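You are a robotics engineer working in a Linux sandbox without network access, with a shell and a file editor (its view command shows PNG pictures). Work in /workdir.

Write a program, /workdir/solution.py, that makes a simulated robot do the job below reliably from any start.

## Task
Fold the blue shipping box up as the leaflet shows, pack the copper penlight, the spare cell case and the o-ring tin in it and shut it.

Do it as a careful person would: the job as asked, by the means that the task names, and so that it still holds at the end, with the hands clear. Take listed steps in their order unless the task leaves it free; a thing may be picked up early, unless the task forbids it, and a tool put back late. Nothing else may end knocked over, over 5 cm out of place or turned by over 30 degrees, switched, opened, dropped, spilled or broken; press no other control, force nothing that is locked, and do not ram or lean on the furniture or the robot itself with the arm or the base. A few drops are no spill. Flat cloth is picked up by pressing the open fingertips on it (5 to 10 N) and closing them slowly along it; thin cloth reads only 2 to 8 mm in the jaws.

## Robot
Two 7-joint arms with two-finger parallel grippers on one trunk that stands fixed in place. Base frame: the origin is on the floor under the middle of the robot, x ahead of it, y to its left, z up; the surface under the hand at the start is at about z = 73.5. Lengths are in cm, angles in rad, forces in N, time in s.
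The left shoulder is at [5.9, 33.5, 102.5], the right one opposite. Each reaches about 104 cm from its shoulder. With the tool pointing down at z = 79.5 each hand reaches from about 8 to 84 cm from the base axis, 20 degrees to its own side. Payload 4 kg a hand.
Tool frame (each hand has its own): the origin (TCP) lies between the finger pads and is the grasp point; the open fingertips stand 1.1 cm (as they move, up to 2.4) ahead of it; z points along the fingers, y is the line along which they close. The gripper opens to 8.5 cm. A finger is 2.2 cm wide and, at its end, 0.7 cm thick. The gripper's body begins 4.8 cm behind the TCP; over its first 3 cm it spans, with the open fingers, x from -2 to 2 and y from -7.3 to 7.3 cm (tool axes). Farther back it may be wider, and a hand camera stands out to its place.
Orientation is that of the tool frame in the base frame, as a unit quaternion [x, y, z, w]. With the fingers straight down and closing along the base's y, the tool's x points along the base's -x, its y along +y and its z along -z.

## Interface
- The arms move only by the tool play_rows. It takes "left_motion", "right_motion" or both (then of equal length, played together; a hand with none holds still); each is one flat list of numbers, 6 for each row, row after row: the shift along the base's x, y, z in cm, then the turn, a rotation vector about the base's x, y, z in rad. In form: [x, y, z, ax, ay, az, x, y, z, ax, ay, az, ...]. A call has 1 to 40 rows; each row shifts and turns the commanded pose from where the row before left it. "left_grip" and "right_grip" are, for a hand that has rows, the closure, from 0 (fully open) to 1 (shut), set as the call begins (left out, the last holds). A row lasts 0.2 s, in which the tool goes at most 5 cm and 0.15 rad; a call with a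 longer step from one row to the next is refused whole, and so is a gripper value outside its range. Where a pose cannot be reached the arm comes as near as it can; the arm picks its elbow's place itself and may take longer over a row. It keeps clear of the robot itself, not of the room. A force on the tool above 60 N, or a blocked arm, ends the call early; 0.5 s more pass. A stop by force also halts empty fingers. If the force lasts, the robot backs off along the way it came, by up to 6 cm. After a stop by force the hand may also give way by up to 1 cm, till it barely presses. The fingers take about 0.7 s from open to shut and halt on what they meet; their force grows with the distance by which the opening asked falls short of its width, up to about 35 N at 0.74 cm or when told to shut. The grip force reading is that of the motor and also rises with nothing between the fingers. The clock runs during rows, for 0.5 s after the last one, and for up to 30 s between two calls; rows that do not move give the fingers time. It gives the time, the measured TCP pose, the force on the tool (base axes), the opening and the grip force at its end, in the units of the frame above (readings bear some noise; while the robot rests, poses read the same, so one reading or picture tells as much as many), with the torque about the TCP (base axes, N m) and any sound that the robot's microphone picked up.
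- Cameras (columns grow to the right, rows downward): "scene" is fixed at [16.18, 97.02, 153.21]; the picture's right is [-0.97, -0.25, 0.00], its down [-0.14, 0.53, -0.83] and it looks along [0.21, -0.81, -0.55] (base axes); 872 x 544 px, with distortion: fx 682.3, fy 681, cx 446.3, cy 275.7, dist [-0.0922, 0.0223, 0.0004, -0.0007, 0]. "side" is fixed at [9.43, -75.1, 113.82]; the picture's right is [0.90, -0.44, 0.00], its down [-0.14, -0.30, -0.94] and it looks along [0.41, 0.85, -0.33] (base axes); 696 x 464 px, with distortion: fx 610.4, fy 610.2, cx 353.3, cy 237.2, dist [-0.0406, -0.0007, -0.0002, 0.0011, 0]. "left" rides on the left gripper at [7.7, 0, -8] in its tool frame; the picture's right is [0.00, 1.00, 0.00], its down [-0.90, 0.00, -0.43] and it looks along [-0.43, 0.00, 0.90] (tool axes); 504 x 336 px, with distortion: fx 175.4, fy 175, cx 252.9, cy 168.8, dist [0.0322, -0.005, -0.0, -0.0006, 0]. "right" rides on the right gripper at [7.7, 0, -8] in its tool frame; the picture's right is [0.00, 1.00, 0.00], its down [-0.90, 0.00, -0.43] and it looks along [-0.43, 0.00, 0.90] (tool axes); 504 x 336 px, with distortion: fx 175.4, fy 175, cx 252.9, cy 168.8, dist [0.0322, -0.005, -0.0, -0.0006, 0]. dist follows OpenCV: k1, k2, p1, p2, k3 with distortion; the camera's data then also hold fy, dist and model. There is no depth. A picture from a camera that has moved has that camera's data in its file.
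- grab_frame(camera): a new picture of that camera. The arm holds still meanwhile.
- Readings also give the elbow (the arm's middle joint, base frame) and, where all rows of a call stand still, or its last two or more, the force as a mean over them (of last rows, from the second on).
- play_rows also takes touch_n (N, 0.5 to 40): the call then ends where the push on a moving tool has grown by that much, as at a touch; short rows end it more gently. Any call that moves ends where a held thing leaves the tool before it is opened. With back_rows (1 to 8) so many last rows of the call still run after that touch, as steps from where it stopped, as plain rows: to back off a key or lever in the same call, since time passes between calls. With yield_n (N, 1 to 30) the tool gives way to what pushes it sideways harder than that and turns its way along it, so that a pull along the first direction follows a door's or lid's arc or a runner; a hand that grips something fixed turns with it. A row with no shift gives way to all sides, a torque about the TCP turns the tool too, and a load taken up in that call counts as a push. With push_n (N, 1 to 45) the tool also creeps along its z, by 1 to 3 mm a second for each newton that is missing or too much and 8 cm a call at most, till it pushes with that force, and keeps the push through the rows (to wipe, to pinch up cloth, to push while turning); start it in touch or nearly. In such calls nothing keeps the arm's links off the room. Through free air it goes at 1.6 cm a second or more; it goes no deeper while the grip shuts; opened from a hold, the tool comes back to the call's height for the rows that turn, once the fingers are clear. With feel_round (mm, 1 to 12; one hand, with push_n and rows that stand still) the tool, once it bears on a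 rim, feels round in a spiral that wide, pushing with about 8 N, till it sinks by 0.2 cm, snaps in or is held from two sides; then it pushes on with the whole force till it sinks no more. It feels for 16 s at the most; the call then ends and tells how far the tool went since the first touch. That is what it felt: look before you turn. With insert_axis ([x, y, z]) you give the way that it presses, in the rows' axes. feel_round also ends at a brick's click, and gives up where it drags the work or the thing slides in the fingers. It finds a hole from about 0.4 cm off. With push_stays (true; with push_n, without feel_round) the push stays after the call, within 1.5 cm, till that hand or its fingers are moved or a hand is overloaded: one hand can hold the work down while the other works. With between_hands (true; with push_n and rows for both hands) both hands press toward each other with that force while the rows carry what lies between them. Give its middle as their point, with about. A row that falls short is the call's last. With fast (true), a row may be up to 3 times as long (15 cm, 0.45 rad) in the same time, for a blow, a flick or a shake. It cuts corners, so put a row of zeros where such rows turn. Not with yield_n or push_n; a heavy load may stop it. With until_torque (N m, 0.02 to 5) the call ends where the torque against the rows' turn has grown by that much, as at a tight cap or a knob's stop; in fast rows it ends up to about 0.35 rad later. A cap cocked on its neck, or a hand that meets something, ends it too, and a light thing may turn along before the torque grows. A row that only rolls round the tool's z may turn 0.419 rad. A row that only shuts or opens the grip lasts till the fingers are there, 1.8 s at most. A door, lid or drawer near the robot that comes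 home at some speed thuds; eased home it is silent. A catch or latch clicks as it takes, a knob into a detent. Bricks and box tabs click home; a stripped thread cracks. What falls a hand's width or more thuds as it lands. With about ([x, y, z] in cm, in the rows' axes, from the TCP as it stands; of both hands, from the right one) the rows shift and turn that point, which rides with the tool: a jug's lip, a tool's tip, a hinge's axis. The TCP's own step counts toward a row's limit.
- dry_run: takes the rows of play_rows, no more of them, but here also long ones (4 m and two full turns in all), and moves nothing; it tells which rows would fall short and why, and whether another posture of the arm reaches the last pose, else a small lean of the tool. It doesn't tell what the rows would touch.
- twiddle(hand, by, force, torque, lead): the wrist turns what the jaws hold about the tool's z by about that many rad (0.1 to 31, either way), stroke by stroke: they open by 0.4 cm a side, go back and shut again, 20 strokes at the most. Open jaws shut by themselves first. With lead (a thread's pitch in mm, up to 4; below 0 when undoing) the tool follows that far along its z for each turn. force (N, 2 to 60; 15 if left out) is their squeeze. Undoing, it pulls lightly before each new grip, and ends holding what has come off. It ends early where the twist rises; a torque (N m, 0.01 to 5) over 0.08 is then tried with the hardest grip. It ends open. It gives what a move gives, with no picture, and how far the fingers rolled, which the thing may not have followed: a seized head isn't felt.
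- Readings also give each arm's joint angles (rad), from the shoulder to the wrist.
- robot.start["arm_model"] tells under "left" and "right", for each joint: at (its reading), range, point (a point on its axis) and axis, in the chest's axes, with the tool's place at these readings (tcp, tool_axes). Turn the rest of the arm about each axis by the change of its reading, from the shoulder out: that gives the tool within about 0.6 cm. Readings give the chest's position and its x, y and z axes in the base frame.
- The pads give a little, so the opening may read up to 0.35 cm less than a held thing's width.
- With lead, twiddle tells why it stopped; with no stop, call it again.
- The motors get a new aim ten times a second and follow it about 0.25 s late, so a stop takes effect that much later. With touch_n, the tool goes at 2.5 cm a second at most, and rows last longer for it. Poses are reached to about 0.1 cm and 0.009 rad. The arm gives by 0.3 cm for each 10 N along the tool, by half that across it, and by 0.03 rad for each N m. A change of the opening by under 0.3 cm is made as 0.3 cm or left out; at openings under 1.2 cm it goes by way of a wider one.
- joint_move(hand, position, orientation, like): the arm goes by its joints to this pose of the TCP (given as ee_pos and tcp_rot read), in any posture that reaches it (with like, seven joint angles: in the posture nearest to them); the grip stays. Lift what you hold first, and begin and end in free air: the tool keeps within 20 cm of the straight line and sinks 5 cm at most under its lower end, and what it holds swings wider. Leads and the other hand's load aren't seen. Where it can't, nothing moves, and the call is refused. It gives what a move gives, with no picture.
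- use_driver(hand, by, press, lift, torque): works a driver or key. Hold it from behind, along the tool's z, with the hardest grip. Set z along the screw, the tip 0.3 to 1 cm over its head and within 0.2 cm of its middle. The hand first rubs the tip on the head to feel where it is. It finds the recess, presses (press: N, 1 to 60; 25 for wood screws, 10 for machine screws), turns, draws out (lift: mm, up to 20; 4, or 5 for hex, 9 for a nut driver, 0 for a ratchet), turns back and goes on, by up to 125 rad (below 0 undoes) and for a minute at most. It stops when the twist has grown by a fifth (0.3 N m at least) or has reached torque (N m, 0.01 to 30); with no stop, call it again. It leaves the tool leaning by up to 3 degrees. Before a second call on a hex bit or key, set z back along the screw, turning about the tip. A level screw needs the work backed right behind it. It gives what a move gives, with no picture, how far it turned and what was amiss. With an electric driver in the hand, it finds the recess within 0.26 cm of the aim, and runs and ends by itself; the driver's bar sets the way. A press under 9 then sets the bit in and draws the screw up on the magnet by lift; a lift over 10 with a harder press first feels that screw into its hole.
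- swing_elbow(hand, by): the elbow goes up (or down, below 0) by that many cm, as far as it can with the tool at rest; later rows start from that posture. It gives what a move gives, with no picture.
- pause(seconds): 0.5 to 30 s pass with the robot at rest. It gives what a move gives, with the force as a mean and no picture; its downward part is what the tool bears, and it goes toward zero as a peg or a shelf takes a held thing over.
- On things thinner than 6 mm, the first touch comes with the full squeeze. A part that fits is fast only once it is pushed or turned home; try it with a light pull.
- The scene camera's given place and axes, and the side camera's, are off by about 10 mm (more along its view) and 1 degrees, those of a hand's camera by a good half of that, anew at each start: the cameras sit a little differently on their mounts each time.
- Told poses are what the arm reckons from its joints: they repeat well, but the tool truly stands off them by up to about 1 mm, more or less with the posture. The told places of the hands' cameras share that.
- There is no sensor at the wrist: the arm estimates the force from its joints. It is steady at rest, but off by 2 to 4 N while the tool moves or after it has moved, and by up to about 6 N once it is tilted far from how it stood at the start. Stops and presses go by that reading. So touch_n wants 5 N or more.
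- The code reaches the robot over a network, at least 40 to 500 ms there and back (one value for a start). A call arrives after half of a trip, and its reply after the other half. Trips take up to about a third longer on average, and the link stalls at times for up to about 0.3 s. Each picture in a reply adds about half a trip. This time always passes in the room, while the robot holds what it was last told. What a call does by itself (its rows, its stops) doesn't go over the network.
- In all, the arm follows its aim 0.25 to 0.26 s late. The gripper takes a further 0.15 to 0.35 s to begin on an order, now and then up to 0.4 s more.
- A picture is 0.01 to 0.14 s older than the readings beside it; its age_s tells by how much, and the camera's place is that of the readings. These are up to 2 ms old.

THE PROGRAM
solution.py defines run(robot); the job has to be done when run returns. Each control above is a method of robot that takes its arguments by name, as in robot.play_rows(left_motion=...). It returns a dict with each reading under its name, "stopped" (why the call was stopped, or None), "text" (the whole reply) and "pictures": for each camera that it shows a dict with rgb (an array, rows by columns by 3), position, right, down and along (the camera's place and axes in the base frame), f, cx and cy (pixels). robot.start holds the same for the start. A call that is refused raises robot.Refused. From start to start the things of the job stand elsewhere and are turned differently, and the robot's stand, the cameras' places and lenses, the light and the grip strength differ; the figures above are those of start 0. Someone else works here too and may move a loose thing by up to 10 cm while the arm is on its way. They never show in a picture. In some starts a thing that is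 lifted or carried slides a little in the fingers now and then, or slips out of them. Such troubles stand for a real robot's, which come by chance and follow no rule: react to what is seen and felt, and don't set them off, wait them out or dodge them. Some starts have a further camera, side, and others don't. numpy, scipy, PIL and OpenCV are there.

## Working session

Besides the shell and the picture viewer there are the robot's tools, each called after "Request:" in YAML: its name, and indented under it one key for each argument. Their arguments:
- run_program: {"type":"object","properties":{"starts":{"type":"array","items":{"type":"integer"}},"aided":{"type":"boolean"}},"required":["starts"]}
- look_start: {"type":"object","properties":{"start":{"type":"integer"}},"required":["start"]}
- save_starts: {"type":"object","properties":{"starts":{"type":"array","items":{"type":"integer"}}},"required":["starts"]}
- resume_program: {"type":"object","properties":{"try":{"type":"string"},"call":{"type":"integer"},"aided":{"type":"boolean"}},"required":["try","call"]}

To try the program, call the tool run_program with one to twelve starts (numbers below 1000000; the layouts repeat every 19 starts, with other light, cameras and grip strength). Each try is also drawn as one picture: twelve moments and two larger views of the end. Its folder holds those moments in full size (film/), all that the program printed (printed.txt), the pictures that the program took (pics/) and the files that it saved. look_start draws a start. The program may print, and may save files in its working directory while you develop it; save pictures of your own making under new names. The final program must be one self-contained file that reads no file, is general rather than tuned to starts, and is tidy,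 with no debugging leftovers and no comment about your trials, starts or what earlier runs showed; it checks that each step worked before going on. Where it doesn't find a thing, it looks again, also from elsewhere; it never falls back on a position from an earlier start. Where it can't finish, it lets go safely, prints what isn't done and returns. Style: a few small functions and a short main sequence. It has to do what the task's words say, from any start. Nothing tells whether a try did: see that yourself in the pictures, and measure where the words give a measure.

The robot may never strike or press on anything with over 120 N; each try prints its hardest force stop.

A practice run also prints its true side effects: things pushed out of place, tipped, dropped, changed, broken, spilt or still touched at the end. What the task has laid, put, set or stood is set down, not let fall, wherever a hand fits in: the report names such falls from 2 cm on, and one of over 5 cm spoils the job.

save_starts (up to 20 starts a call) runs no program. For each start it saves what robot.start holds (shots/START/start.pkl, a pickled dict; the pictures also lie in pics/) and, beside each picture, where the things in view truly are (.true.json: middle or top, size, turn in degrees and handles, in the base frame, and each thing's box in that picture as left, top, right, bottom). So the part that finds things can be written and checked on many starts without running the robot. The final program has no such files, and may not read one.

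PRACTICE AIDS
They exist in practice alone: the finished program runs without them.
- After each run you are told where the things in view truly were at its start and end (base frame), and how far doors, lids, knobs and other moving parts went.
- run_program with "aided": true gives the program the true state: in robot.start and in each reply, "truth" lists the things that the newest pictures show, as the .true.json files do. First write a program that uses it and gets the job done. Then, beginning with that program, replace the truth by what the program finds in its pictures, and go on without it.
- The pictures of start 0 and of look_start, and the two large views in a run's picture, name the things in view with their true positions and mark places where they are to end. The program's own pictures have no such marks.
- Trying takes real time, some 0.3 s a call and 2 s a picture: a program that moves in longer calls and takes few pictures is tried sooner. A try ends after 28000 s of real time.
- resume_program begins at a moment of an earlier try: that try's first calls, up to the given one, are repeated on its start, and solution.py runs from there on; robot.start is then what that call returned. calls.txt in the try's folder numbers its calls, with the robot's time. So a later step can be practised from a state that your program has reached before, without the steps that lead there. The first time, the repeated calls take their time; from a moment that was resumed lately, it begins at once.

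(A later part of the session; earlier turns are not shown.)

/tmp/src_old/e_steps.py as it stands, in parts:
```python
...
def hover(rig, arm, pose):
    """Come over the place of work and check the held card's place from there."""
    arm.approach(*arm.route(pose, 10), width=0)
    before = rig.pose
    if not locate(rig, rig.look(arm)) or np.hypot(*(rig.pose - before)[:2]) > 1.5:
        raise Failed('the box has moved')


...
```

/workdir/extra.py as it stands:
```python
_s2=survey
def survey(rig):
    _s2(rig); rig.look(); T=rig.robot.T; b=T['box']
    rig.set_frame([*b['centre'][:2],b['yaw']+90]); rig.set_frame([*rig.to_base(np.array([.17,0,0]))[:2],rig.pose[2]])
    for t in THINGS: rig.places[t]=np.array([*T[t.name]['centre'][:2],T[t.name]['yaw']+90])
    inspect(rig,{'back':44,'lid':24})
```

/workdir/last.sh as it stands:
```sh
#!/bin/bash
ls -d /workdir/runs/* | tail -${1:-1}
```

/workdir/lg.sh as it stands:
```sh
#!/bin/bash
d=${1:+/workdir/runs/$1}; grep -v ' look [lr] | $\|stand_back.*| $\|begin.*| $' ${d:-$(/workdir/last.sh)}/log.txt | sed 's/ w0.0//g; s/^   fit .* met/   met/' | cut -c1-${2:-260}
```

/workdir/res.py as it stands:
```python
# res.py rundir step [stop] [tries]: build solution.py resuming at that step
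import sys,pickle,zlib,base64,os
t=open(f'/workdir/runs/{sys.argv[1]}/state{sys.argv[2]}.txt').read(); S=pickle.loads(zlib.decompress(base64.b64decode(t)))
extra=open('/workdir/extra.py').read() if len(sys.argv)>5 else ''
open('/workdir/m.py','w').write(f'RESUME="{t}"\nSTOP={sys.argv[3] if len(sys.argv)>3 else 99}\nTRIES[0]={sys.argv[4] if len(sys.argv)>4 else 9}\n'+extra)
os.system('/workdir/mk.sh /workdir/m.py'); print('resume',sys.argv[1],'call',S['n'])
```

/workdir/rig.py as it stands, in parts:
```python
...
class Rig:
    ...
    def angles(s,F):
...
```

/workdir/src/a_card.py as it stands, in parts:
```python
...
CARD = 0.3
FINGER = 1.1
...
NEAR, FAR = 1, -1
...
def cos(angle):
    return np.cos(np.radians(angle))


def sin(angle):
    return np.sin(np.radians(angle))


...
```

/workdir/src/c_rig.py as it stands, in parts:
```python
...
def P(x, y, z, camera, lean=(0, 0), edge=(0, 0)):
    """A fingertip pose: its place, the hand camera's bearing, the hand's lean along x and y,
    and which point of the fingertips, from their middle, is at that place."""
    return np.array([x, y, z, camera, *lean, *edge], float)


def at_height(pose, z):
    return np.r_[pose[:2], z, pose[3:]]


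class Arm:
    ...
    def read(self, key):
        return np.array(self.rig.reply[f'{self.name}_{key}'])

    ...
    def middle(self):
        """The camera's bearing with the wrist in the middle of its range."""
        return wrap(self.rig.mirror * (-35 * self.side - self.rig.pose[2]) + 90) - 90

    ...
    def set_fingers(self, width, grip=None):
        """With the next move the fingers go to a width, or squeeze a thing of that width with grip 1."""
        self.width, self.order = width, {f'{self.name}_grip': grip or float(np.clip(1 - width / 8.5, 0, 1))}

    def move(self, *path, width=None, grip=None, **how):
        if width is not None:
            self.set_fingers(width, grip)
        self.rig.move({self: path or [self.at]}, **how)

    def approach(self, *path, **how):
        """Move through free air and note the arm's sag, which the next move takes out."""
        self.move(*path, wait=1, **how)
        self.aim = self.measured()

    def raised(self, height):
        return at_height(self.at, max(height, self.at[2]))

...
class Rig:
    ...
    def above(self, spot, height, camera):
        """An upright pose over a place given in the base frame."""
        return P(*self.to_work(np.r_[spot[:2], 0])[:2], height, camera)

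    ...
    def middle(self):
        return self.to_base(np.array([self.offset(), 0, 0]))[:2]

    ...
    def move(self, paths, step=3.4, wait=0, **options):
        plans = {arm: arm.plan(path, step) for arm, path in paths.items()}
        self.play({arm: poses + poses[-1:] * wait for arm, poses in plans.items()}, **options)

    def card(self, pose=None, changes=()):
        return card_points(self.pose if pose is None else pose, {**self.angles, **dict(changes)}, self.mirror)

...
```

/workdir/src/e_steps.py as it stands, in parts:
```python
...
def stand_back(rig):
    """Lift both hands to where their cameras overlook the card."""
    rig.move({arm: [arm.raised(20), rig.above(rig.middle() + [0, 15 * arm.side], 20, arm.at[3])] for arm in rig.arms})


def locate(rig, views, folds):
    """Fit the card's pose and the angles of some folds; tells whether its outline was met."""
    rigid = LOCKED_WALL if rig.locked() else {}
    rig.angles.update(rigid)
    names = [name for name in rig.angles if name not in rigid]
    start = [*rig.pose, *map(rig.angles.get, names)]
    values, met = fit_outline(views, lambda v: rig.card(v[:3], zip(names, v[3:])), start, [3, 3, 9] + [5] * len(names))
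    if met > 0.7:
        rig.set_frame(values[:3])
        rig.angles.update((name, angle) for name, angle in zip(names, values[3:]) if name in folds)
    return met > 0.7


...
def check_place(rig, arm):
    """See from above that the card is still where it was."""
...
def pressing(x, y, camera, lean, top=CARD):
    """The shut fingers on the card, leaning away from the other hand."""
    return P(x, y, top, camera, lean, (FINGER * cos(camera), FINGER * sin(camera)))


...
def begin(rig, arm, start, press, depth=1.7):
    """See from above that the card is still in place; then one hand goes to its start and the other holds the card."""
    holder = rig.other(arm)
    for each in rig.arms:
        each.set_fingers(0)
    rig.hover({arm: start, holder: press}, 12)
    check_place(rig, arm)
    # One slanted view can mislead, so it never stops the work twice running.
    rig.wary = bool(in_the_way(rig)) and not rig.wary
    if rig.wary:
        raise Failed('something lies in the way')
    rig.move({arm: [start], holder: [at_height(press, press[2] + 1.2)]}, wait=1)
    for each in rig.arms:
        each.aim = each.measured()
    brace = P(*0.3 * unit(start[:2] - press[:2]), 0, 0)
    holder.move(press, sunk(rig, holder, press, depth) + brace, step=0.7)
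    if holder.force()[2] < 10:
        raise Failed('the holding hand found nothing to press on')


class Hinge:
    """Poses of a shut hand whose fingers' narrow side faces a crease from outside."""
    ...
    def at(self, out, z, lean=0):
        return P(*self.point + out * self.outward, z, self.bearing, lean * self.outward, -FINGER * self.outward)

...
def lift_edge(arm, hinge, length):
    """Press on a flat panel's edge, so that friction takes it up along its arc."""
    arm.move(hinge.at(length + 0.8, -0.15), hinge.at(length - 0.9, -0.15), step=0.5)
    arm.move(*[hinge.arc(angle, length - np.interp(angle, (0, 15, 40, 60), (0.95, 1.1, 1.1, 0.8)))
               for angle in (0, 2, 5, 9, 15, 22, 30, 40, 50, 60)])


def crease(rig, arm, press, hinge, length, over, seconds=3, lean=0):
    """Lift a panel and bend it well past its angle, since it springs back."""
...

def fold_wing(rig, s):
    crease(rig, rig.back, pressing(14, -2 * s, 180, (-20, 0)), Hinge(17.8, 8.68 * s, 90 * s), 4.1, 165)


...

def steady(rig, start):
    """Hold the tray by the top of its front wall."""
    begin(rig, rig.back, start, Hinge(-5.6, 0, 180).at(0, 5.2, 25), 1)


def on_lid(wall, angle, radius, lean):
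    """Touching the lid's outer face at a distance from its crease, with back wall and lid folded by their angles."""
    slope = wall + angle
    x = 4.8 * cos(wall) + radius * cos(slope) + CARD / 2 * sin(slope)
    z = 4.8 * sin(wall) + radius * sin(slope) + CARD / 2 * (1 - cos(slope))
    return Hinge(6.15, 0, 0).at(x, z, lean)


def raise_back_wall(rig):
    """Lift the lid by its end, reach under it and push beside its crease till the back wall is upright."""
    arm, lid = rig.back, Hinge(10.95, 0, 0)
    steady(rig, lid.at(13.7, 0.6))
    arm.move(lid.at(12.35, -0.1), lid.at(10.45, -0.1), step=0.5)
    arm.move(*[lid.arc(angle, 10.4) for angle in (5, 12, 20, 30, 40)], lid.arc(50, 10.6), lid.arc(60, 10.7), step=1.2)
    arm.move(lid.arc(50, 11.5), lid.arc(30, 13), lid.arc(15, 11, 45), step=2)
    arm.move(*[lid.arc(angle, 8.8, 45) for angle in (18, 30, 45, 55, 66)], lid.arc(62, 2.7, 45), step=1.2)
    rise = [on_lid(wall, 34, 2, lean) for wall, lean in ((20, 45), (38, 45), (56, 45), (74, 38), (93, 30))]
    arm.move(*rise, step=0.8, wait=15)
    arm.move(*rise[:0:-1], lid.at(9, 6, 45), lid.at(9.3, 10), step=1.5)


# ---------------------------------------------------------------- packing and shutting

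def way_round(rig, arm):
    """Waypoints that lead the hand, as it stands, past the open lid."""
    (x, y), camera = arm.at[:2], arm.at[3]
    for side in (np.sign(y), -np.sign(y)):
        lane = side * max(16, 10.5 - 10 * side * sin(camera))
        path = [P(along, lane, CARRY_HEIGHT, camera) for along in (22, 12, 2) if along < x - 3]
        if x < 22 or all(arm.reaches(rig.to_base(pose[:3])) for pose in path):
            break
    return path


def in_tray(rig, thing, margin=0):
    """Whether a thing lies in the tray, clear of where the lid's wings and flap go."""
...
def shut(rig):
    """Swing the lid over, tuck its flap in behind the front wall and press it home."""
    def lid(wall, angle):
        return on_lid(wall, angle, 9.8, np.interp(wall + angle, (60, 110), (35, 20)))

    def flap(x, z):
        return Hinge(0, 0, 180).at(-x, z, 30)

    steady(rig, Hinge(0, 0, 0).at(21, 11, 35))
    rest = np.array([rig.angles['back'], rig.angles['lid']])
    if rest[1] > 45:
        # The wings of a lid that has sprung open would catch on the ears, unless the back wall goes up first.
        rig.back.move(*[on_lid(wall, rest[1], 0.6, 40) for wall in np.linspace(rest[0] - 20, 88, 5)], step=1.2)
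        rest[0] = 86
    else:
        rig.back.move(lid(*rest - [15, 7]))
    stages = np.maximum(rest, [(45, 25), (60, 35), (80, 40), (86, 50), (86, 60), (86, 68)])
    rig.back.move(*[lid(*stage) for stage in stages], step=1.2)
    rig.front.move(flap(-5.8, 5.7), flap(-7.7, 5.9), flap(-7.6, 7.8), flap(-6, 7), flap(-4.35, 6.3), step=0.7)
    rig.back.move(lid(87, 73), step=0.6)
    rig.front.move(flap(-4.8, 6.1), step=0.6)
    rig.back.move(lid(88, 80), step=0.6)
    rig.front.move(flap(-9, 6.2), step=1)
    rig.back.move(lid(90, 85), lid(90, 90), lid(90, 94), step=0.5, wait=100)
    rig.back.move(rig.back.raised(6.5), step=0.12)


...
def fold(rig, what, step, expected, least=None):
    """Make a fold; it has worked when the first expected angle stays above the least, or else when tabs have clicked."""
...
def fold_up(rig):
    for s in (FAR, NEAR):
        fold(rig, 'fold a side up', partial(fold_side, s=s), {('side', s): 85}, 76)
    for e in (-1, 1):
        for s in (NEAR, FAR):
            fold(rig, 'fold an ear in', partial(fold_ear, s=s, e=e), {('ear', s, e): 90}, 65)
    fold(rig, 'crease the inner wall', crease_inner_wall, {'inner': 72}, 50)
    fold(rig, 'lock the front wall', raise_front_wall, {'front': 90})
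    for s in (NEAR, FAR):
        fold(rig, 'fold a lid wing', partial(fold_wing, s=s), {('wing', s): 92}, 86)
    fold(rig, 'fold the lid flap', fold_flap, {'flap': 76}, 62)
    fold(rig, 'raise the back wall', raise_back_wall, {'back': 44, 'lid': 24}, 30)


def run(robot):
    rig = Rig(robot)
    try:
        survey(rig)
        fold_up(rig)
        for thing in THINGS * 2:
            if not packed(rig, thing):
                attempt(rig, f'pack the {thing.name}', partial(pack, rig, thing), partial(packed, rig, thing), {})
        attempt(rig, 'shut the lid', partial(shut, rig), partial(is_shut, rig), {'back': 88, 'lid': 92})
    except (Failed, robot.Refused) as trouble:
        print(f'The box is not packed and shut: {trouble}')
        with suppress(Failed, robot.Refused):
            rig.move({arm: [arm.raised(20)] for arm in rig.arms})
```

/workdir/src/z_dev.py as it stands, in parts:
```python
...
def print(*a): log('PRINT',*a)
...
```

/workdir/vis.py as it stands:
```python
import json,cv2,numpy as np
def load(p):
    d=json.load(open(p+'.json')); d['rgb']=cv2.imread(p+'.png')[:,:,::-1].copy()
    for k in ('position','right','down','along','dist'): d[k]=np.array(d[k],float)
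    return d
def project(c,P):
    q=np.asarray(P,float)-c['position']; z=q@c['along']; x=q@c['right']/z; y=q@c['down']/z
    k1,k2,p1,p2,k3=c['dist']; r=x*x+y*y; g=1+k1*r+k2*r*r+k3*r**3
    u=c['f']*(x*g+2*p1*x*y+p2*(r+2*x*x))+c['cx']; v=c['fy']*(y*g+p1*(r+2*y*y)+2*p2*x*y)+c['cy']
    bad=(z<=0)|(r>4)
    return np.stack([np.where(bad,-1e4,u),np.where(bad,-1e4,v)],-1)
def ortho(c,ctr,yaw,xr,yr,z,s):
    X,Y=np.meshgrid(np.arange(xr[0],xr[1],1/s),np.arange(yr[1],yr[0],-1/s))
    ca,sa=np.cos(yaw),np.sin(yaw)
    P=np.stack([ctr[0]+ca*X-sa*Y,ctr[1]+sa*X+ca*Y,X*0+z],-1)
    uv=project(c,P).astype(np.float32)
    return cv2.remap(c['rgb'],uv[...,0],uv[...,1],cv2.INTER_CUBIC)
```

```bash
cd /workdir && ls runs/*/state9.txt | tail -8 | tr '\n' ' '; d=$(ls runs/*/state10.txt | tail -1 | xargs dirname); echo $d; sed -n '/== step 9/,/== step 12/p' $d/log.txt | grep -v 'look [lr]\|stand_back\|fit' | cut -c1-170; sed -n '/== step 12/,/== step 13/p' runs/076_start193/log.txt | cut -c1-170; grep -n "== step" runs/070_start101/log.txt | tr '\n' ' '
```

```text
runs/061_start50/state9.txt runs/061_start51/state9.txt runs/061_start52/state9.txt runs/061_start53/state9.txt runs/064_start45/state9.txt runs/064_start54/state9.txt runs/064_start55/state9.txt runs/064_start56/state9.txt runs/064_start56
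== step 9 call 159 fold a lid wing
[160] 433s begin f:-5.13,-0.14,20.01 F -0,1,-0 w3.0 e9 | 
[161] 436s begin b:17.78,13.68,12.03 F 0,-1,0 w0.0 e8 f:14.04,-2.03,12.03 F -1,1,0 w0.0 e16 | 
[163] 438s begin b:17.82,13.67,0.66 F 1,-0,-0 w0.0 e8 f:14.04,-1.95,1.50 F 1,2,0 w0.0 e16 | 
[164] 440s begin f:14.07,-2.03,0.27 F -1,1,26 w0.0 e16 | 
[165] 442s lift_edge b:17.71,12.72,-0.02 F 0,15,9 w0.0 e8 (oth -1,-0,25) | 
[166] 444s lift_edge b:17.95,11.12,2.95 F 3,11,5 w0.0 e9 (oth 0,-4,23) | box 0.2,0.0 -1 nW=49
[167] 449s crease b:17.70,5.92,1.17 F -0,-1,3 w0.0 e9 (oth 0,-4,23) | nW=160
[168] 451s crease b:17.83,11.84,4.03 F 1,-1,0 w0.0 e9 (oth -0,-4,23) | nW=90
   err 0.03,0.12 -0.1 nW 95/90
== step 10 call 171 fold a lid wing
[172] 466s begin b:24.74,0.17,19.98 F -1,-1,-0 w0.0 e6 | box 0.0,0.1 -0
[173] 468s begin b:17.83,-13.64,12.00 F 1,-1,0 w0.0 e7 f:13.98,2.05,11.97 F -1,2,2 w0.0 e16 | 
[175] 470s begin b:17.82,-13.62,0.62 F 0,-0,-0 w0.0 e8 f:13.99,1.99,1.48 F 1,1,1 w0.0 e16 | 
[176] 472s begin f:13.94,2.00,0.25 F -3,6,29 w0.0 e16 | 
[177] 474s lift_edge b:17.87,-12.66,0.02 F -1,-13,-0 w0.0 e8 (oth -3,6,29) | 
[178] 476s lift_edge b:17.84,-10.68,3.07 F -1,-4,2 w0.0 e8 (oth -3,6,29) | fW=61
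[179] 481s crease b:17.80,-5.97,1.24 F 0,-1,2 w0.0 e8 (oth -3,6,29) | fW=160
[180] 483s crease b:17.85,-11.79,4.12 F 0,-0,-0 w0.0 e8 (oth -2,6,28) | fW=91
   err 0.05,0.17 -0.2 fW 92/90
== step 11 call 183 fold the lid flap
[184] 494s begin b:24.97,0.19,19.98 F -0,0,-0 w0.0 e5 | 
[185] 497s begin b:27.17,0.00,12.04 F 0,-2,2 w0.0 e6 f:13.92,-0.06,12.07 F 1,1,-1 w0.0 e16 | 
[187] 499s begin b:27.22,0.03,0.64 F 1,-1,0 w0.0 e6 f:13.94,-0.07,1.54 F 1,1,-0 w0.0 e17 | 
[188] 500s begin f:14.00,0.04,0.24 F -7,3,30 w0.0 e16 | 
[189] 502s lift_edge b:26.29,0.01,-0.03 F 14,-2,6 w0.0 e6 (oth -7,2,29) | 
[190] 505s lift_edge b:24.70,-0.00,3.25 F 14,1,11 w0.0 e6 (oth -7,2,30) | FLAP=55
[191] 510s crease b:20.16,0.06,1.88 F 8,1,3 w0.0 e7 (oth -8,3,29) | FLAP=144
[192] 512s crease b:25.34,0.01,4.09 F 1,-1,-1 w0.0 e6 (oth -6,3,30) | FLAP=81
   err -0.09,0.10 -0.2 FLAP 78/81
== step 12 call 195 raise the back wall
== step 12 call 236 raise the back wall
[237] 581s begin b:24.68,0.03,11.95 F -1,-1,1 w0.0 e10 f:-5.55,-0.01,11.96 F 1,0,1 w0.0 e15 | 
[238] 0s observe look l | 
[239] 584s begin b:24.68,0.11,0.55 F -0,-0,2 w0.0 e10 f:-5.55,-0.02,6.35 F 1,-1,1 w0.0 e18 | 
[240] 585s begin f:-5.46,-0.00,5.33 F -1,-1,32 w0.0 e19 | 
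[241] 587s raise_back_wall b:22.26,-0.05,0.01 F 13,0,7 w0.0 e9 (oth -2,-1,33) | FLAP=94
[242] 591s raise_back_wall b:16.66,-0.07,9.75 F 8,2,11 w0.0 e9 (oth -2,-1,31) | LID=59 FLAP=81
[243] 594s raise_back_wall b:21.57,-0.04,2.95 F -3,-1,1 w0.0 e34 (oth -3,-0,32) | LID=24
[244] 598s raise_back_wall b:12.24,-0.04,2.52 F 0,-2,0 w0.0 e31 (oth -3,-0,31) | BW=8 LID=42
[245] 604s raise_back_wall b:4.86,-0.08,6.79 F -0,-1,3 w0.0 e18 (oth -3,-1,29) | BW=89 LID=39 nEb=90 fEb=90
[246] 610s raise_back_wall b:20.33,-0.14,10.05 F -1,0,1 w0.0 e9 (oth -3,-1,29) | LID=27 nEb=87 fEb=88
[247] 612s stand_back b:24.84,0.03,20.01 F -1,-1,0 w0.0 e8 f:-5.26,-0.18,20.01 F -1,0,0 w0.0 e5 | 
[248] 617s inspect b:24.85,0.07,19.95 F -1,0,0 w0.0 e10 | 
[249] 623s inspect f:-5.26,-0.11,19.98 F -0,0,-0 w0.0 e4 | 
[250] 624s inspect b:24.89,0.17,26.03 F -2,0,0 w0.0 e9 f:-5.09,-0.13,26.02 F 1,1,-0 w0.0 e3 | 
[251] 0s observe look l | fEf=90
[252] 0s observe look r | 
   fit 40.40,-20.49,89.51 94,92,88,82,88,88,96,93,80,44,26 met 0.86
   err 0.09,-0.10 0.5 BW 44/89 LID 26/26
== step 13 call 252 pack the copper penlight
20:== step 1 call 15 fold a side up 72:== step 2 call 60 fold a side up 104:== step 3 call 87 fold an ear in 118:== step 4 call 98 fold an ear in 131:== step 5 call 108 fold an ear in 145:== step 6 call 119 fold an ear in 158:== step 7 call 129 crease the inner wall 173:== step 8 call 141 lock the front wall 
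```

```bash
cd /workdir
python3 - <<'E'
p='src/e_steps.py'
s=open(p).read()
a=s.index("def fold_wing(rig, s):"); b=s.index("# ---------------------------------------------------------------- packing and shutting")
s=s[:a]+'''def steady(rig, start):
    """Hold the tray by the top of its front wall."""
    begin(rig, rig.back, start, Hinge(-5.6, 0, 180).at(0, 5.2, 25), 1)


def lid_point(folds, distance, outside=0):
    """The x and z at a distance beyond the last of the folds of back wall, lid and flap, and outside the card."""
    slopes = np.cumsum(folds)
    lengths = [*(4.8, 11.32)[:len(folds) - 1], distance]
    return (6.15 + lengths @ cos(slopes) + outside * sin(slopes[-1]),
            CARD / 2 + lengths @ sin(slopes) - outside * cos(slopes[-1]))


def on_lid(folds, distance, lean):
    """Touching the outer face of the lid or its flap."""
    return Hinge(0, 0, 0).at(*lid_point(folds, distance, CARD / 2), lean)


def lid_folds(rig):
    return np.array([rig.angles[name] for name in ('back', 'lid', 'flap')])


RISE = ((3, 3, 60), (12, 8, 50), (28, 10, 42), (46, 12, 40), (65, 14, 40), (85, 16, 40), (90, 30, 40), (90, 45, 40))


def raise_back_wall(rig):
    """Lift the flap's edge and swing the lid up by it till the back wall is upright."""
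    arm, flap = rig.back, Hinge(22.27, 0, 0)
    steady(rig, flap.at(4.95, 0.6))
    lift_edge(arm, flap, 4.05)
    rise = [on_lid(folds, 2.6, np.interp(sum(folds), (120, 175), (20, 0))) for folds in RISE]
    arm.move(*rise[:2], step=1.2)
    arm.move(*rise[2:4], step=1.2)
    arm.move(*rise[4:6], step=1.2)
    arm.move(*rise[6:], step=1.2, wait=15)
    arm.move(*rise[:2:-1], on_lid((36, 8, 30), 2.6, 20), step=2)


def fold_wing(rig, s):
    """Hold the open lid by its flap and sweep a wing round, nearly flat against the lid."""
    def pose(angle):
        behind, radius = np.array([cos(angle), s * sin(angle)]), np.interp(angle, (-30, 0, 60), (4.6, 3.4, 2.8))
        x, z = lid_point(folds[:2], 7.7, -radius * sin(angle))
        return P(x, s * (8.68 + radius * cos(angle)), z, 90 * s, (np.interp(angle, (60, 140), (0, -40)), 5 * s),
                 -np.clip(behind * [0.8, 2 * FINGER], -FINGER, FINGER))

    arm, holder, folds = rig.front, rig.back, lid_folds(rig)
    x, z = lid_point(folds, 0.9)
    grip = P(x, -2 * s, z, -90 * s, (0, -15 * s))
    arm.set_fingers(0)
    holder.set_fingers(5)
    rig.hover({holder: grip, arm: P(*arm.at[:3], 90 * s)}, 23)
    check_place(rig, holder)
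    holder.approach(at_height(grip, z + 4.5))
    holder.move(grip)
    holder.move(width=CARD, grip=1, wait=4)
    try:
        arm.approach(at_height(pose(90), 19), at_height(pose(-30), 19), pose(-30))
        arm.move(*map(pose, (0, 20, 40)), step=0.8)
        arm.move(*map(pose, (60, 80, 100)), step=0.8)
        arm.move(*map(pose, (120, 135, 150)), step=0.8)
        arm.move(pose(168), step=0.8, wait=15)
        arm.move(*map(pose, (140, 110, 80, 60)), step=1.2)
    finally:
        holder.move(width=5, wait=4)


def fold_flap(rig):
    """Set a fingertip on the flap's edge and push it round towards the lid's own crease, so that the lid stays up."""
    def pose(folds):
        (x, z), slope = lid_point(folds, 2.95), min(sum(folds), 180)
        return P(x + FINGER * cos(slope), 0, z + FINGER * sin(slope), 0)

    rest = lid_folds(rig)
    path = [pose((rest[0] - 6, rest[1] + 4, angle)) for angle in np.linspace(rest[2] + 15, 128, 8)]
    steady(rig, pose(rest) + P(0, 0, 1.2, 0))
    rig.back.move(pose(rest), step=0.5)
    rig.back.move(*path[:2], step=0.5)
    rig.back.move(*path[2:5], step=0.5)
    rig.back.move(*path[5:], step=0.5, wait=15)
    rig.back.move(*path[:1:-1], step=1)


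'''+s[b:]
s=s.replace("return on_lid(wall, angle, 9.8,","return on_lid((wall, angle), 9.8,")
s=s.replace("on_lid(wall, rest[1], 0.6, 40)","on_lid((wall, rest[1]), 0.6, 40)")
s=s.replace("rest = np.array([rig.angles['back'], rig.angles['lid']])","rest = lid_folds(rig)[:2]")
s=s.replace("rig.hover({arm: start, holder: press}, 12)","rig.hover({arm: start, holder: press}, max(12, start[2] + 1))")
s=s.replace("for name, angle in zip(names, values[3:]) if name in folds)","for name, angle in zip(names, values[3:]) if name in (*folds, 'back', 'lid', 'flap'))")
s=s.replace("[arm.raised(20), rig.above(rig.middle() + [0, 15 * arm.side], 20, arm.at[3])]","[arm.raised(21), rig.above(rig.middle() + [0, 15 * arm.side], 20, arm.at[3])]")
a=s.index("    for s in (NEAR, FAR):\n        fold(rig, 'fold a lid wing'"); b=s.index("def run(robot):")
s=s[:a]+'''    fold(rig, 'raise the back wall', raise_back_wall, {'back': 44, 'lid': 20, 'flap': 30}, 30)
    for s in (NEAR, FAR):
        fold(rig, 'fold a lid wing', partial(fold_wing, s=s), {('wing', s): 92}, 86)
    fold(rig, 'fold the lid flap', fold_flap, {'flap': 70}, 58)


'''+s[b:]
open(p,'w').write(s)
E
python3 res.py 064_start56 9 12 1
```

```text
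resume 064_start56 call 159
```

Request:
resume_program:
  try: "064_start56"
  call: 159
  aided: true

```text
start 56: the program ran to its end; ended at 489 s after 19 calls; force stops 0; side effects: none; picture: runs/080_start56/film.png
truly, at the start (base frame, cm): blue shipping box middle [39.3, 0.1, 73.6], turned -63.0 degrees; copper penlight middle [61.5, 28.0, 74.5], turned -140.0 degrees; blue shipping box inside top [39.5, 0.2, 73.8], turned -63.0 degrees; spare cell case middle [44.8, -17.4, 74.4], turned -114.0 degrees; o-ring tin middle [63.5, -16.2, 74.4], turned 56.0 degrees; lamp thumb nut middle [46.5, -45.0, 82.3], turned -90.0 degrees; burnt board middle [55.5, -31.5, 74.9], turned -90.0 degrees; ribbed parts rest middle [45.0, -31.5, 74.1], turned -90.0 degrees; blue shipping box right side middle [44.6, -10.2, 73.6], turned to 0.0 degrees (shut 90.0, open 0.0); blue shipping box right front ear middle [36.7, -14.1, 73.6], turned to -0.0 degrees (shut 90.0, open 0.0); front frame middle [46.5, -50.0, 81.1], turned -90.0 degrees; cover pane middle [46.5, -50.0, 80.4], turned -90.0 degrees; blue shipping box right back ear middle [52.2, -6.3, 73.6], turned to 0.0 degrees (shut 90.0, open 0.0); blue shipping box left back ear middle [41.8, 14.3, 73.6], turned to 0.0 degrees (shut 90.0, open 0.0); reflector block middle [46.5, -50.0, 79.2], turned -90.0 degrees; blue shipping box left lid wing middle [49.7, 17.1, 73.6], turned to 0.0 degrees (shut 90.0, open 0.0)
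truly, at the end (base frame, cm): blue shipping box middle [43.6, -6.2, 73.7], turned 0.0 degrees; copper penlight middle [61.5, 28.0, 74.5], turned -140.0 degrees; blue shipping box inside top [43.6, -6.1, 73.8], turned 0.0 degrees; spare cell case middle [72.5, -21.5, 74.4], turned 20.0 degrees; o-ring tin middle [63.5, -16.2, 74.4], turned 56.0 degrees; blue shipping box wall top middle [43.6, -12.1, 78.5], turned to 87.9 degrees (shut 90.0, open 0.0); blue shipping box inner wall middle [43.6, -11.7, 76.1], turned to 91.2 degrees (shut 90.0, open 0.0); blue shipping box front wall middle [43.6, -12.4, 76.1], turned to 89.4 degrees (shut 90.0, open 0.0); blue shipping box right front ear middle [49.8, -12.1, 76.1], turned to 89.6 degrees (shut 90.0, open 0.0); blue shipping box left front ear middle [37.3, -12.1, 76.0], turned to 89.6 degrees (shut 90.0, open 0.0); blue shipping box lid flap middle [43.6, 17.9, 74.2], turned to 15.7 degrees (shut 90.0, open 0.0); blue shipping box right side middle [52.7, -6.2, 76.1], turned to 89.4 degrees (shut 90.0, open 0.0); blue shipping box left side middle [34.4, -6.2, 76.1], turned to 90.3 degrees (shut 90.0, open 0.0); blue shipping box right back ear middle [50.1, -0.2, 76.1], turned to 86.0 degrees (shut 90.0, open 0.0); blue shipping box left back ear middle [37.1, -0.2, 76.0], turned to 86.2 degrees (shut 90.0, open 0.0); blue shipping box lid middle [43.6, 10.4, 73.7], turned to -0.0 degrees (shut 90.0, open 0.0)
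truly, parts that move: blue shipping box right side turns from 90 (shut) to 0 (open) degrees: 0 at the start, 0 to 143 on the way, 89.4 at the end; blue shipping box right front ear turns from 90 (shut) to 0 (open) degrees: -0 at the start, -19.3 to 159.5 on the way, 89.6 at the end; blue shipping box right back ear turns from 90 (shut) to 0 (open) degrees: 0 at the start, -19.2 to 158.2 on the way, 86 at the end; blue shipping box left back ear turns from 90 (shut) to 0 (open) degrees: 0 at the start, -21.6 to 158.5 on the way, 86.2 at the end; blue shipping box left lid wing turns from 90 (shut) to 0 (open) degrees: 0 at the start, 0 to 0.2 on the way, 0.1 at the end; blue shipping box left side turns from 90 (shut) to 0 (open) degrees: 0 at the start, 0 to 143.8 on the way, 90.3 at the end; blue shipping box back wall turns from 90 (shut) to 0 (open) degrees: -0 at the start, -1.1 to 1 on the way, 0 at the end; blue shipping box left front ear turns from 90 (shut) to 0 (open) degrees: -0 at the start, -21.6 to 159 on the way, 89.6 at the end
```

```bash
cd /workdir && ./lg.sh "" 170
```

```text
== step 9 call 159 raise the back wall
[160] 443s begin b:24.82,0.09,19.95 F 1,0,-0 e6 | box 0.1,0.1 0 FW=89 TOP=88 IW=91 nS=90 nEf=90 nEb=86 fS=89 fEf=90 fEb=86
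[166] 455s lift_edge b:26.32,-0.02,-0.01 F 14,-1,4 e6 (oth -3,-0,25) | 
[167] 457s lift_edge b:25.38,0.06,2.85 F 23,1,4 e6 (oth -14,2,28) | box -0.5,0.1 0 LID=10 FLAP=4
[168] 459s raise_back_wall b:22.52,0.03,7.50 F 1,-0,1 e18 (oth -8,1,27) | box -0.2,0.1 0 LID=-0 FLAP=16
[169] 462s raise_back_wall b:15.28,-0.04,15.90 F 1,-0,0 e15 (oth -7,1,27) | 
[170] 465s raise_back_wall b:2.59,-0.07,17.82 F 0,-2,-0 e12 (oth -7,1,26) | 
[171] 470s raise_back_wall b:-4.34,0.07,13.40 F 1,-1,-1 e8 (oth -6,1,26) | 
[172] 474s raise_back_wall b:19.11,-0.05,13.34 F 2,0,0 e17 (oth -6,0,26) | 
[173] 477s stand_back b:24.97,0.08,20.07 F -1,1,-1 e9 f:-5.16,-0.09,19.94 F 0,1,1 e10 | box -0.0,0.1 0
[174] 482s inspect b:24.88,0.07,19.99 F 1,-0,-1 e7 | 
[175] 488s inspect f:-5.18,-0.14,19.89 F 1,0,0 e10 | 
[176] 489s inspect b:24.81,0.11,26.02 F 0,0,1 e6 f:-5.14,-0.09,26.06 F 1,1,-1 e9 | 
   met 0.98
   err 0.16,0.01 0.2 BW -1/0 LID 3/-0 FLAP 12/16
END no more tries
```

```bash
cd /workdir && python3 - <<'E'
p='src/e_steps.py'
s=open(p).read()
s=s.replace("""    steady(rig, flap.at(4.95, 0.6))
    lift_edge(arm, flap, 4.05)
""","""    crease(rig, arm, pressing(14, 0, 180, (-20, 0)), flap, 4.05, 75, 0)
    steady(rig, flap.at(4.6, 1.1, 20))
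    arm.move(flap.at(2.7, 1.1, 20), step=1)
""")
s=s.replace("RISE = ((3, 3, 60), (12, 8, 50), (28, 10, 42), (46, 12, 40), (65, 14, 40), (85, 16, 40), (90, 30, 40), (90, 45, 40))","RISE = ((3, 3, 50), (12, 8, 48), (28, 10, 44), (46, 12, 42), (65, 14, 42), (85, 16, 42), (90, 30, 42), (90, 45, 42))")
open(p,'w').write(s)
E
python3 res.py 064_start56 9 12 1
```

```text
resume 064_start56 call 159
```

Request:
resume_program:
  try: "064_start56"
  call: 159
  aided: true

```text
start 56: the program ran to its end; ended at 674 s after 94 calls; force stops 0; side effects: none; picture: runs/081_start56/film.png
truly, at the start (base frame, cm): blue shipping box middle [39.3, 0.1, 73.6], turned -63.0 degrees; copper penlight middle [61.5, 28.0, 74.5], turned -140.0 degrees; blue shipping box inside top [39.5, 0.2, 73.8], turned -63.0 degrees; spare cell case middle [44.8, -17.4, 74.4], turned -114.0 degrees; o-ring tin middle [63.5, -16.2, 74.4], turned 56.0 degrees; lamp thumb nut middle [46.5, -45.0, 82.3], turned -90.0 degrees; burnt board middle [55.5, -31.5, 74.9], turned -90.0 degrees; ribbed parts rest middle [45.0, -31.5, 74.1], turned -90.0 degrees; blue shipping box right side middle [44.6, -10.2, 73.6], turned to 0.0 degrees (shut 90.0, open 0.0); blue shipping box right front ear middle [36.7, -14.1, 73.6], turned to -0.0 degrees (shut 90.0, open 0.0); front frame middle [46.5, -50.0, 81.1], turned -90.0 degrees; cover pane middle [46.5, -50.0, 80.4], turned -90.0 degrees; blue shipping box right back ear middle [52.2, -6.3, 73.6], turned to 0.0 degrees (shut 90.0, open 0.0); blue shipping box left back ear middle [41.8, 14.3, 73.6], turned to 0.0 degrees (shut 90.0, open 0.0); reflector block middle [46.5, -50.0, 79.2], turned -90.0 degrees; blue shipping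 box left lid wing middle [49.7, 17.1, 73.6], turned to 0.0 degrees (shut 90.0, open 0.0)
truly, at the end (base frame, cm): blue shipping box middle [44.1, -5.8, 73.6], turned 0.0 degrees; copper penlight middle [61.5, 28.0, 74.5], turned -140.0 degrees; blue shipping box inside top [44.1, -5.6, 73.8], turned 0.0 degrees; spare cell case middle [72.5, -21.5, 74.4], turned 20.0 degrees; o-ring tin middle [63.5, -16.2, 74.4], turned 56.0 degrees; blue shipping box lid flap middle [44.2, 11.4, 87.1], turned to 39.2 degrees (shut 90.0, open 0.0); blue shipping box wall top middle [44.1, -11.7, 78.5], turned to 87.7 degrees (shut 90.0, open 0.0); blue shipping box lid middle [44.2, 7.9, 80.7], turned to 18.6 degrees (shut 90.0, open 0.0); blue shipping box right lid wing middle [52.9, 6.6, 82.0], turned to 87.9 degrees (shut 90.0, open 0.0); blue shipping box left lid wing middle [33.7, 8.0, 81.0], turned to 7.2 degrees (shut 90.0, open 0.0); blue shipping box inner wall middle [44.1, -11.3, 76.1], turned to 91.5 degrees (shut 90.0, open 0.0); blue shipping box front wall middle [44.1, -12.0, 76.1], turned to 89.4 degrees (shut 90.0, open 0.0); blue shipping box right front ear middle [50.3, -11.7, 76.1], turned to 89.6 degrees (shut 90.0, open 0.0); blue shipping box right side middle [53.3, -5.9, 76.1], turned to 89.4 degrees (shut 90.0, open 0.0); blue shipping box left side middle [34.9, -5.8, 76.1], turned to 90.3 degrees (shut 90.0, open 0.0); blue shipping box right back ear middle [50.6, 0.2, 76.1], turned to 85.3 degrees (shut 90.0, open 0.0)
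truly, parts that move: blue shipping box right side turns from 90 (shut) to 0 (open) degrees: 0 at the start, 0 to 89.4 on the way, 89.4 at the end; blue shipping box right front ear turns from 90 (shut) to 0 (open) degrees: -0 at the start, -0 to 89.6 on the way, 89.6 at the end; blue shipping box right back ear turns from 90 (shut) to 0 (open) degrees: 0 at the start, 0 to 89.5 on the way, 85.3 at the end; blue shipping box left back ear turns from 90 (shut) to 0 (open) degrees: 0 at the start, 0 to 86.9 on the way, 85.9 at the end; blue shipping box left lid wing turns from 90 (shut) to 0 (open) degrees: 0 at the start, 0 to 20.8 on the way, 7.2 at the end; blue shipping box wall top turns from 90 (shut) to 0 (open) degrees: 88.3 at the start, 87.7 to 88.3 on the way, 87.7 at the end; blue shipping box inner wall turns from 90 (shut) to 0 (open) degrees: 90.9 at the start, 90.9 to 91.5 on the way, 91.5 at the end; blue shipping box front wall turns from 90 (shut) to 0 (open) degrees: 89.4 at the start, 89.4 to 90.5 on the way, 89.4 at the end
```

```bash
cd /workdir && ./lg.sh "" 170 | grep -v 'inspect.*| $'
```

```text
== step 9 call 159 raise the back wall
[160] 443s begin b:24.90,0.12,20.01 F 0,0,0 e6 | box 0.1,0.1 0 FW=89 TOP=88 IW=91 nS=90 nEf=90 nEb=86 fS=89 fEb=86
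[166] 455s lift_edge b:26.31,-0.03,-0.02 F 14,-1,3 e6 (oth -6,3,30) | 
[167] 458s lift_edge b:24.76,-0.04,3.23 F 13,2,11 e7 (oth -6,3,30) | FLAP=54
[168] 460s crease b:23.30,-0.03,2.88 F 2,-1,0 e7 (oth -6,3,30) | FLAP=78
[169] 462s crease b:25.33,0.03,4.12 F 0,-1,-0 e7 (oth -6,3,31) | FLAP=39
   find spare cell case 71.46,-18.39,108.43 true [72.5, -21.5, 74.4] 110.0 0
[174] 469s raise_back_wall b:25.00,0.00,1.07 F 1,-1,-0 e18 (oth -5,1,26) | 
[175] 471s raise_back_wall b:22.55,0.04,7.40 F 2,-1,-1 e16 (oth -5,1,26) | LID=9 FLAP=50
[176] 475s raise_back_wall b:15.19,-0.06,15.72 F 2,0,0 e13 (oth -4,2,27) | LID=13 FLAP=53
[177] 478s raise_back_wall b:2.40,-0.03,17.69 F 2,-1,2 e9 (oth -4,2,27) | BW=85 FLAP=55 fEb=89
[178] 483s raise_back_wall b:-4.52,0.03,13.28 F -1,-1,4 e6 (oth -3,1,27) | BW=89 LID=44 FLAP=49
[179] 487s raise_back_wall b:19.02,0.02,13.18 F 1,-1,0 e14 (oth -4,1,26) | LID=21 FLAP=39 fEb=86
[184] 0s observe look l | fEf=90
   met 0.95
   err 0.23,0.02 0.1 BW 45/89 LID 21/21 FLAP 40/39
== step 10 call 185 fold a lid wing
[186] 518s fold_wing f:-5.07,-0.33,25.96 F 1,-0,-0 e10 | box 0.2,0.0 0
[187] 521s fold_wing b:14.02,-1.97,23.01 F 2,-0,0 w5.0 e10 f:-5.08,-0.16,23.09 F 1,-0,0 e10 | BW=44
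[189] 522s fold_wing b:14.02,-2.02,19.24 F -0,-0,1 w5.0 e11 | 
[190] 523s fold_wing b:13.98,-1.96,14.59 F 1,1,1 w5.0 e11 | 
[191] 525s fold_wing b:14.04,-1.95,14.67 F 1,1,0 w0.3 e11 | box -0.8,0.2 0 LID=19 FLAP=28
[192] 528s fold_wing f:14.87,12.77,9.64 F 2,1,1 e10 | 
[193] 530s fold_wing f:11.14,11.06,11.24 F 5,2,-2 e10 | box -2.2,-1.9 8 tilt3 BW=39 LID=15 FLAP=34 nW=12
[194] 532s fold_wing (oth -1,-6,0) f:10.31,8.68,11.66 F 3,9,2 e14 | box -1.3,-6.0 19 tilt2 nW=21
[195] 534s fold_wing (oth 0,-10,0) f:11.54,7.03,11.07 F 2,12,3 e21 | box -1.2,-9.3 22 tilt9 LID=17 FLAP=40 nW=14
[196] 538s fold_wing (oth -0,-12,-0) f:12.33,6.90,10.65 F 2,14,2 e21 | box -1.6,-10.0 21 tilt14 nW=11
[197] 540s fold_wing f:10.56,9.97,11.62 F 1,0,-1 e9 | box -3.5,-3.1 0 tilt14 BW=36 nW=7
[198] 542s fold_wing b:13.97,-1.98,14.70 F 1,-0,0 w5.0 e11 | box -3.4,-2.9 2
   met 0.85
   err 0.20,0.09 0.0 nW 87/7
== step 11 call 203 fold a lid wing
[204] 566s fold_wing b:28.50,1.97,25.96 F 1,-0,-2 w5.0 e9 | box 0.2,0.1 0
[205] 567s fold_wing b:17.01,2.02,23.00 F -0,-1,-1 w5.0 e7 f:-1.47,3.06,22.99 F 1,-1,0 e9 | 
[207] 569s fold_wing b:16.99,1.99,17.25 F -1,-0,-0 w5.0 e8 | 
[208] 570s fold_wing b:16.98,2.02,12.65 F -1,-0,-1 w5.0 e8 | 
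[209] 572s fold_wing b:17.01,2.01,12.76 F 0,-1,-1 w0.3 e8 | box 0.0,0.3 0 FLAP=38
[210] 575s fold_wing f:16.54,-12.68,7.49 F 0,1,-0 e7 | 
[211] 577s fold_wing f:13.43,-11.02,10.06 F 5,0,-3 e8 | box -0.5,2.4 -8 tilt1 fW=16
[212] 579s fold_wing f:12.70,-8.57,10.97 F 4,-5,3 e18 | box -0.2,4.1 -12 tilt5 LID=23 fW=63
[213] 580s fold_wing f:13.70,-6.67,10.03 F 0,-4,2 e28 | box -0.9,2.3 -2 tilt11 FLAP=41 fW=126
[214] 584s fold_wing f:14.23,-6.13,9.50 F -1,-3,1 e28 | box -0.7,1.7 -1 tilt11 fW=156
[215] 587s fold_wing f:12.81,-10.02,10.42 F 0,0,-0 e8 | box -0.7,1.3 0 tilt9 LID=20 fW=88
[216] 589s fold_wing b:16.99,1.96,12.72 F -1,-0,-1 w5.0 e7 | box -0.8,1.0 -1 FLAP=39
   met 0.85
   err 0.18,-0.06 0.2 nW 87/7 fW 96/88
== step 12 call 221 fold the lid flap
[222] 605s make_room b:32.66,1.09,22.00 F 0,-0,0 w5.0 e9 | box 0.2,-0.1 0
[223] 610s slide_card f:-4.11,-0.66,26.05 F 0,1,-0 e9 | 
[224] 612s slide_card f:0.00,-9.28,10.00 F -0,1,0 e11 | 
[225] 614s slide_card f:0.03,-9.29,6.97 F -0,1,-1 w4.6 e11 | 
[227] 615s slide_card f:0.03,-9.34,2.21 F 0,1,0 w4.6 e11 | 
[228] 617s slide_card f:-0.02,-9.30,2.25 F 1,1,0 w0.3 e11 | 
[229] 619s slide_card f:-0.08,-9.30,2.40 F 1,0,0 w0.3 e11 | box 0.1,-0.1 0 tilt1
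[230] 620s let_go f:0.00,-9.30,2.44 F 1,1,-0 w4.5 e11 | box 0.2,-0.1 0
[231] 621s let_go f:-0.04,-9.34,12.05 F 1,0,-2 w4.5 e10 | 
   met 0.91
   err 0.17,0.08 0.2 nW 87/7 fW 96/88
[237] 636s begin b:24.82,0.28,26.29 F 1,-0,-1 w5.0 e7 | box 0.2,0.1 0
[243] 650s fold_flap b:16.66,0.05,15.98 F 1,-0,0 e8 (oth -3,2,24) | 
[244] 651s fold_flap b:15.63,0.06,14.93 F 0,-1,0 e9 (oth -3,1,24) | 
[245] 653s fold_flap b:13.88,-0.01,13.35 F 0,-1,0 e9 (oth -3,1,24) | BW=33
[246] 658s fold_flap b:13.28,0.03,11.18 F 0,-1,1 e9 (oth -3,1,24) | 
[247] 659s fold_flap b:14.94,0.01,14.57 F 1,1,-1 e9 (oth -3,1,24) | 
   met 0.90
   err 0.20,0.05 0.3 FLAP 36/39 nW 87/7 fW 96/88
END no more tries
```

```bash
cd /workdir && ls runs/081_start56/film/ | tr '\n' ' '; python3 - <<'E'
from PIL import Image
import glob
fs=sorted(glob.glob('/workdir/runs/081_start56/film/*.png'))
fs=[f for f in fs if 515<int(f.split('_')[-1][:-5])<595][:6]
print(fs)
ims=[Image.open(f) for f in fs]; print(ims[0].size)
W=Image.new('RGB',(640*2,400*((len(ims)+1)//2)))
for i,m in enumerate(ims): W.paste(m.resize((640,400)),(i%2*640,i//2*400))
W.save('/tmp/m.png')
E
```

```text
00_428s.png 01_450s.png 02_475s.png 03_475s.png 04_501s.png 05_528s.png 06_566s.png 07_601s.png 08_636s.png 09_636s.png 10_673s.png 11_674s.png ['/workdir/runs/081_start56/film/05_528s.png', '/workdir/runs/081_start56/film/06_566s.png']
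(640, 400)
```

View /tmp/m.png

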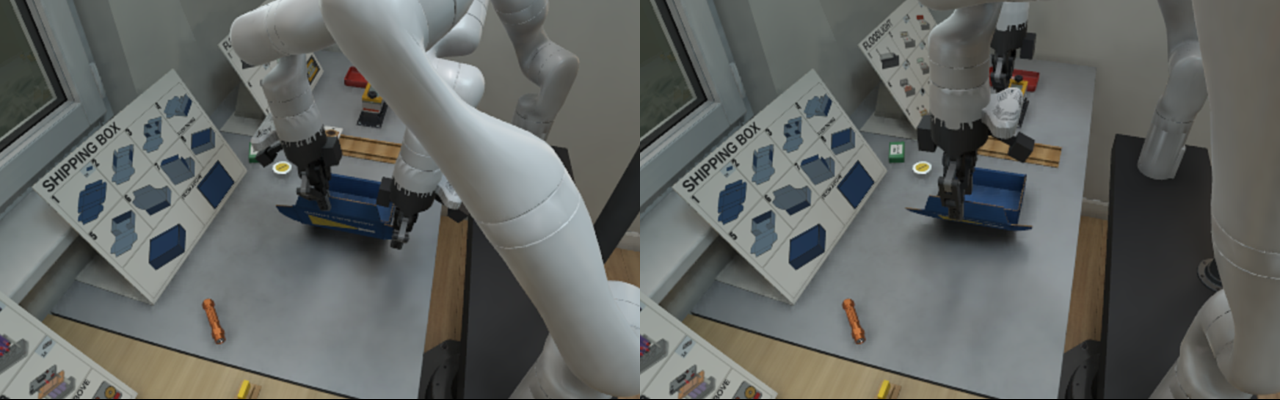

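```bash
cd /workdir; P=runs/081_start56/pics; ls $P/*.png | xargs -n1 basename | tr '\n' ' '; grep -n "look" runs/081_start56/log.txt | cut -c1-40 | tr '\n' ' '; cat dev.py
```

```text
197_right.png 201_left.png 210_left.png 225_left.png 226_right.png 229_left.png 244_left.png 245_right.png 249_left.png 264_left.png 265_right.png 270_right.png 279_left.png 280_right.png 285_left.png 298_left.png 299_right.png 5:[163] 0s observe look l |  13:[171] 0s observe look l |  27:[184] 0s observe look l | fEf=90 28:[185] 0s observe look r |  34:[188] 0s observe look l |  48:[202] 0s observe look l |  49:[203] 0s observe look r |  55:[206] 0s observe look l |  69:[220] 0s observe look l |  70:[221] 0s observe look r |  78:[226] 0s observe look r |  87:[235] 0s observe look l |  88:[236] 0s observe look r |  94:[240] 0s observe look l |  106:[252] 0s observe look l |  107:[253] 0s observe look r |  import sys,glob,json,time,os
src=''.join(open(f).read() for f in sorted(glob.glob('/workdir/src/[a-y]_*.py')))
exec(compile(src,'core','exec'))
from vis import load
np.set_printoptions(precision=2,suppress=True,linewidth=200)
def truth0(s):
    T={}
    for f in glob.glob(f'/workdir/shots/{s%19}/pics/*.true.json'):
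        for t in json.load(open(f))['things']: T[t['name']]=t
    return T
def overlay(v,bodies,sc=2):
    im=cv2.resize(v.data['rgb'],None,fx=sc,fy=sc,interpolation=cv2.INTER_CUBIC)
    k=cv2.resize(v.known.astype(np.uint8),None,fx=sc,fy=sc)==0
    im[k]=im[k]*.7+np.array([50,0,0])
    d=cv2.resize(v.distance,im.shape[1::-1])<0
    cs,_=cv2.findContours(d.astype(np.uint8),cv2.RETR_LIST,cv2.CHAIN_APPROX_NONE); cv2.drawContours(im,cs,-1,(255,255,0),1)
    c=v.outline(bodies); P=np.vstack(bodies)
    for p,m in zip(v.project(P[c]),v.misses(P[c])):
        cv2.circle(im,tuple((((p+.5)*sc-.5)*8).astype(int).tolist()),12,(0,255,0) if abs(m)<1.5 else (255,0,0),-1,cv2.LINE_AA,3)
    return im
def show(ims,cols=2):
    ims=list(ims)
    while len(ims)%cols: ims.append(ims[0]*0)
    cv2.imwrite('/tmp/m.png',np.vstack([np.hstack(ims[i:i+cols]) for i in range(0,len(ims),cols)])[:,:,::-1])
def fingers(pic,w):
    C=np.array([pic[k] for k in ('right','down','along')]).T
    Rt=C@np.array([[0,1,0],[-.903,0,-.43],[-.43,0,.903]]); place=pic['position']-Rt@[7.7,0,-8]; half=w/2
    return [place+np.array([(x, side * (half + y), tip(2 * half) + z) for x in (-1.6, 1.6) for y in (-0.5, 1.6) for z in (0.4, -4)])@Rt.T for side in (1,-1)]
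def sub(f,a,b):
    f='/workdir/src/'+[x for x in os.listdir('/workdir/src') if x.startswith(f+'_')][0]; s=open(f).read(); assert s.count(a)==1,(f,a,s.count(a)); open(f,'w').write(s.replace(a,b))
import pickle
def run_shots(run):
    """list of (shot, picture) of a run"""
    d=f'/workdir/runs/{run}'; S=pickle.load(open(d+'/shots.pkl','rb')); F=sorted(glob.glob(d+'/pics/*.png'))
    F=[f for f in F if not os.path.basename(f).startswith('000_')][-len(S):]
    return [(s,load(f[:-4])) for s,f in zip(S,F)]
def view_of(s,p):
    return View(p,s['mounts'][s['cam']].copy(),fingers(p,float(s['widths'][s['cam']=='right'])))
def true_state(s):
    m=s['mirror']; T=s['truth']; N={'front wall':'front','wall top':'top','inner wall':'inner','back wall':'back','lid':'lid','lid flap':'flap'}
    for w,k in (('left',m),('right',-m)): N.update({f'{w} side':('side',k),f'{w} front ear':('ear',k,-1),f'{w} back ear':('ear',k,1),f'{w} lid wing':('wing',k)})
    b=T['box']; return np.array([*b['centre'][:2],b['yaw']+90]),{v:T[k]['now'] for k,v in N.items() if k in T}
```

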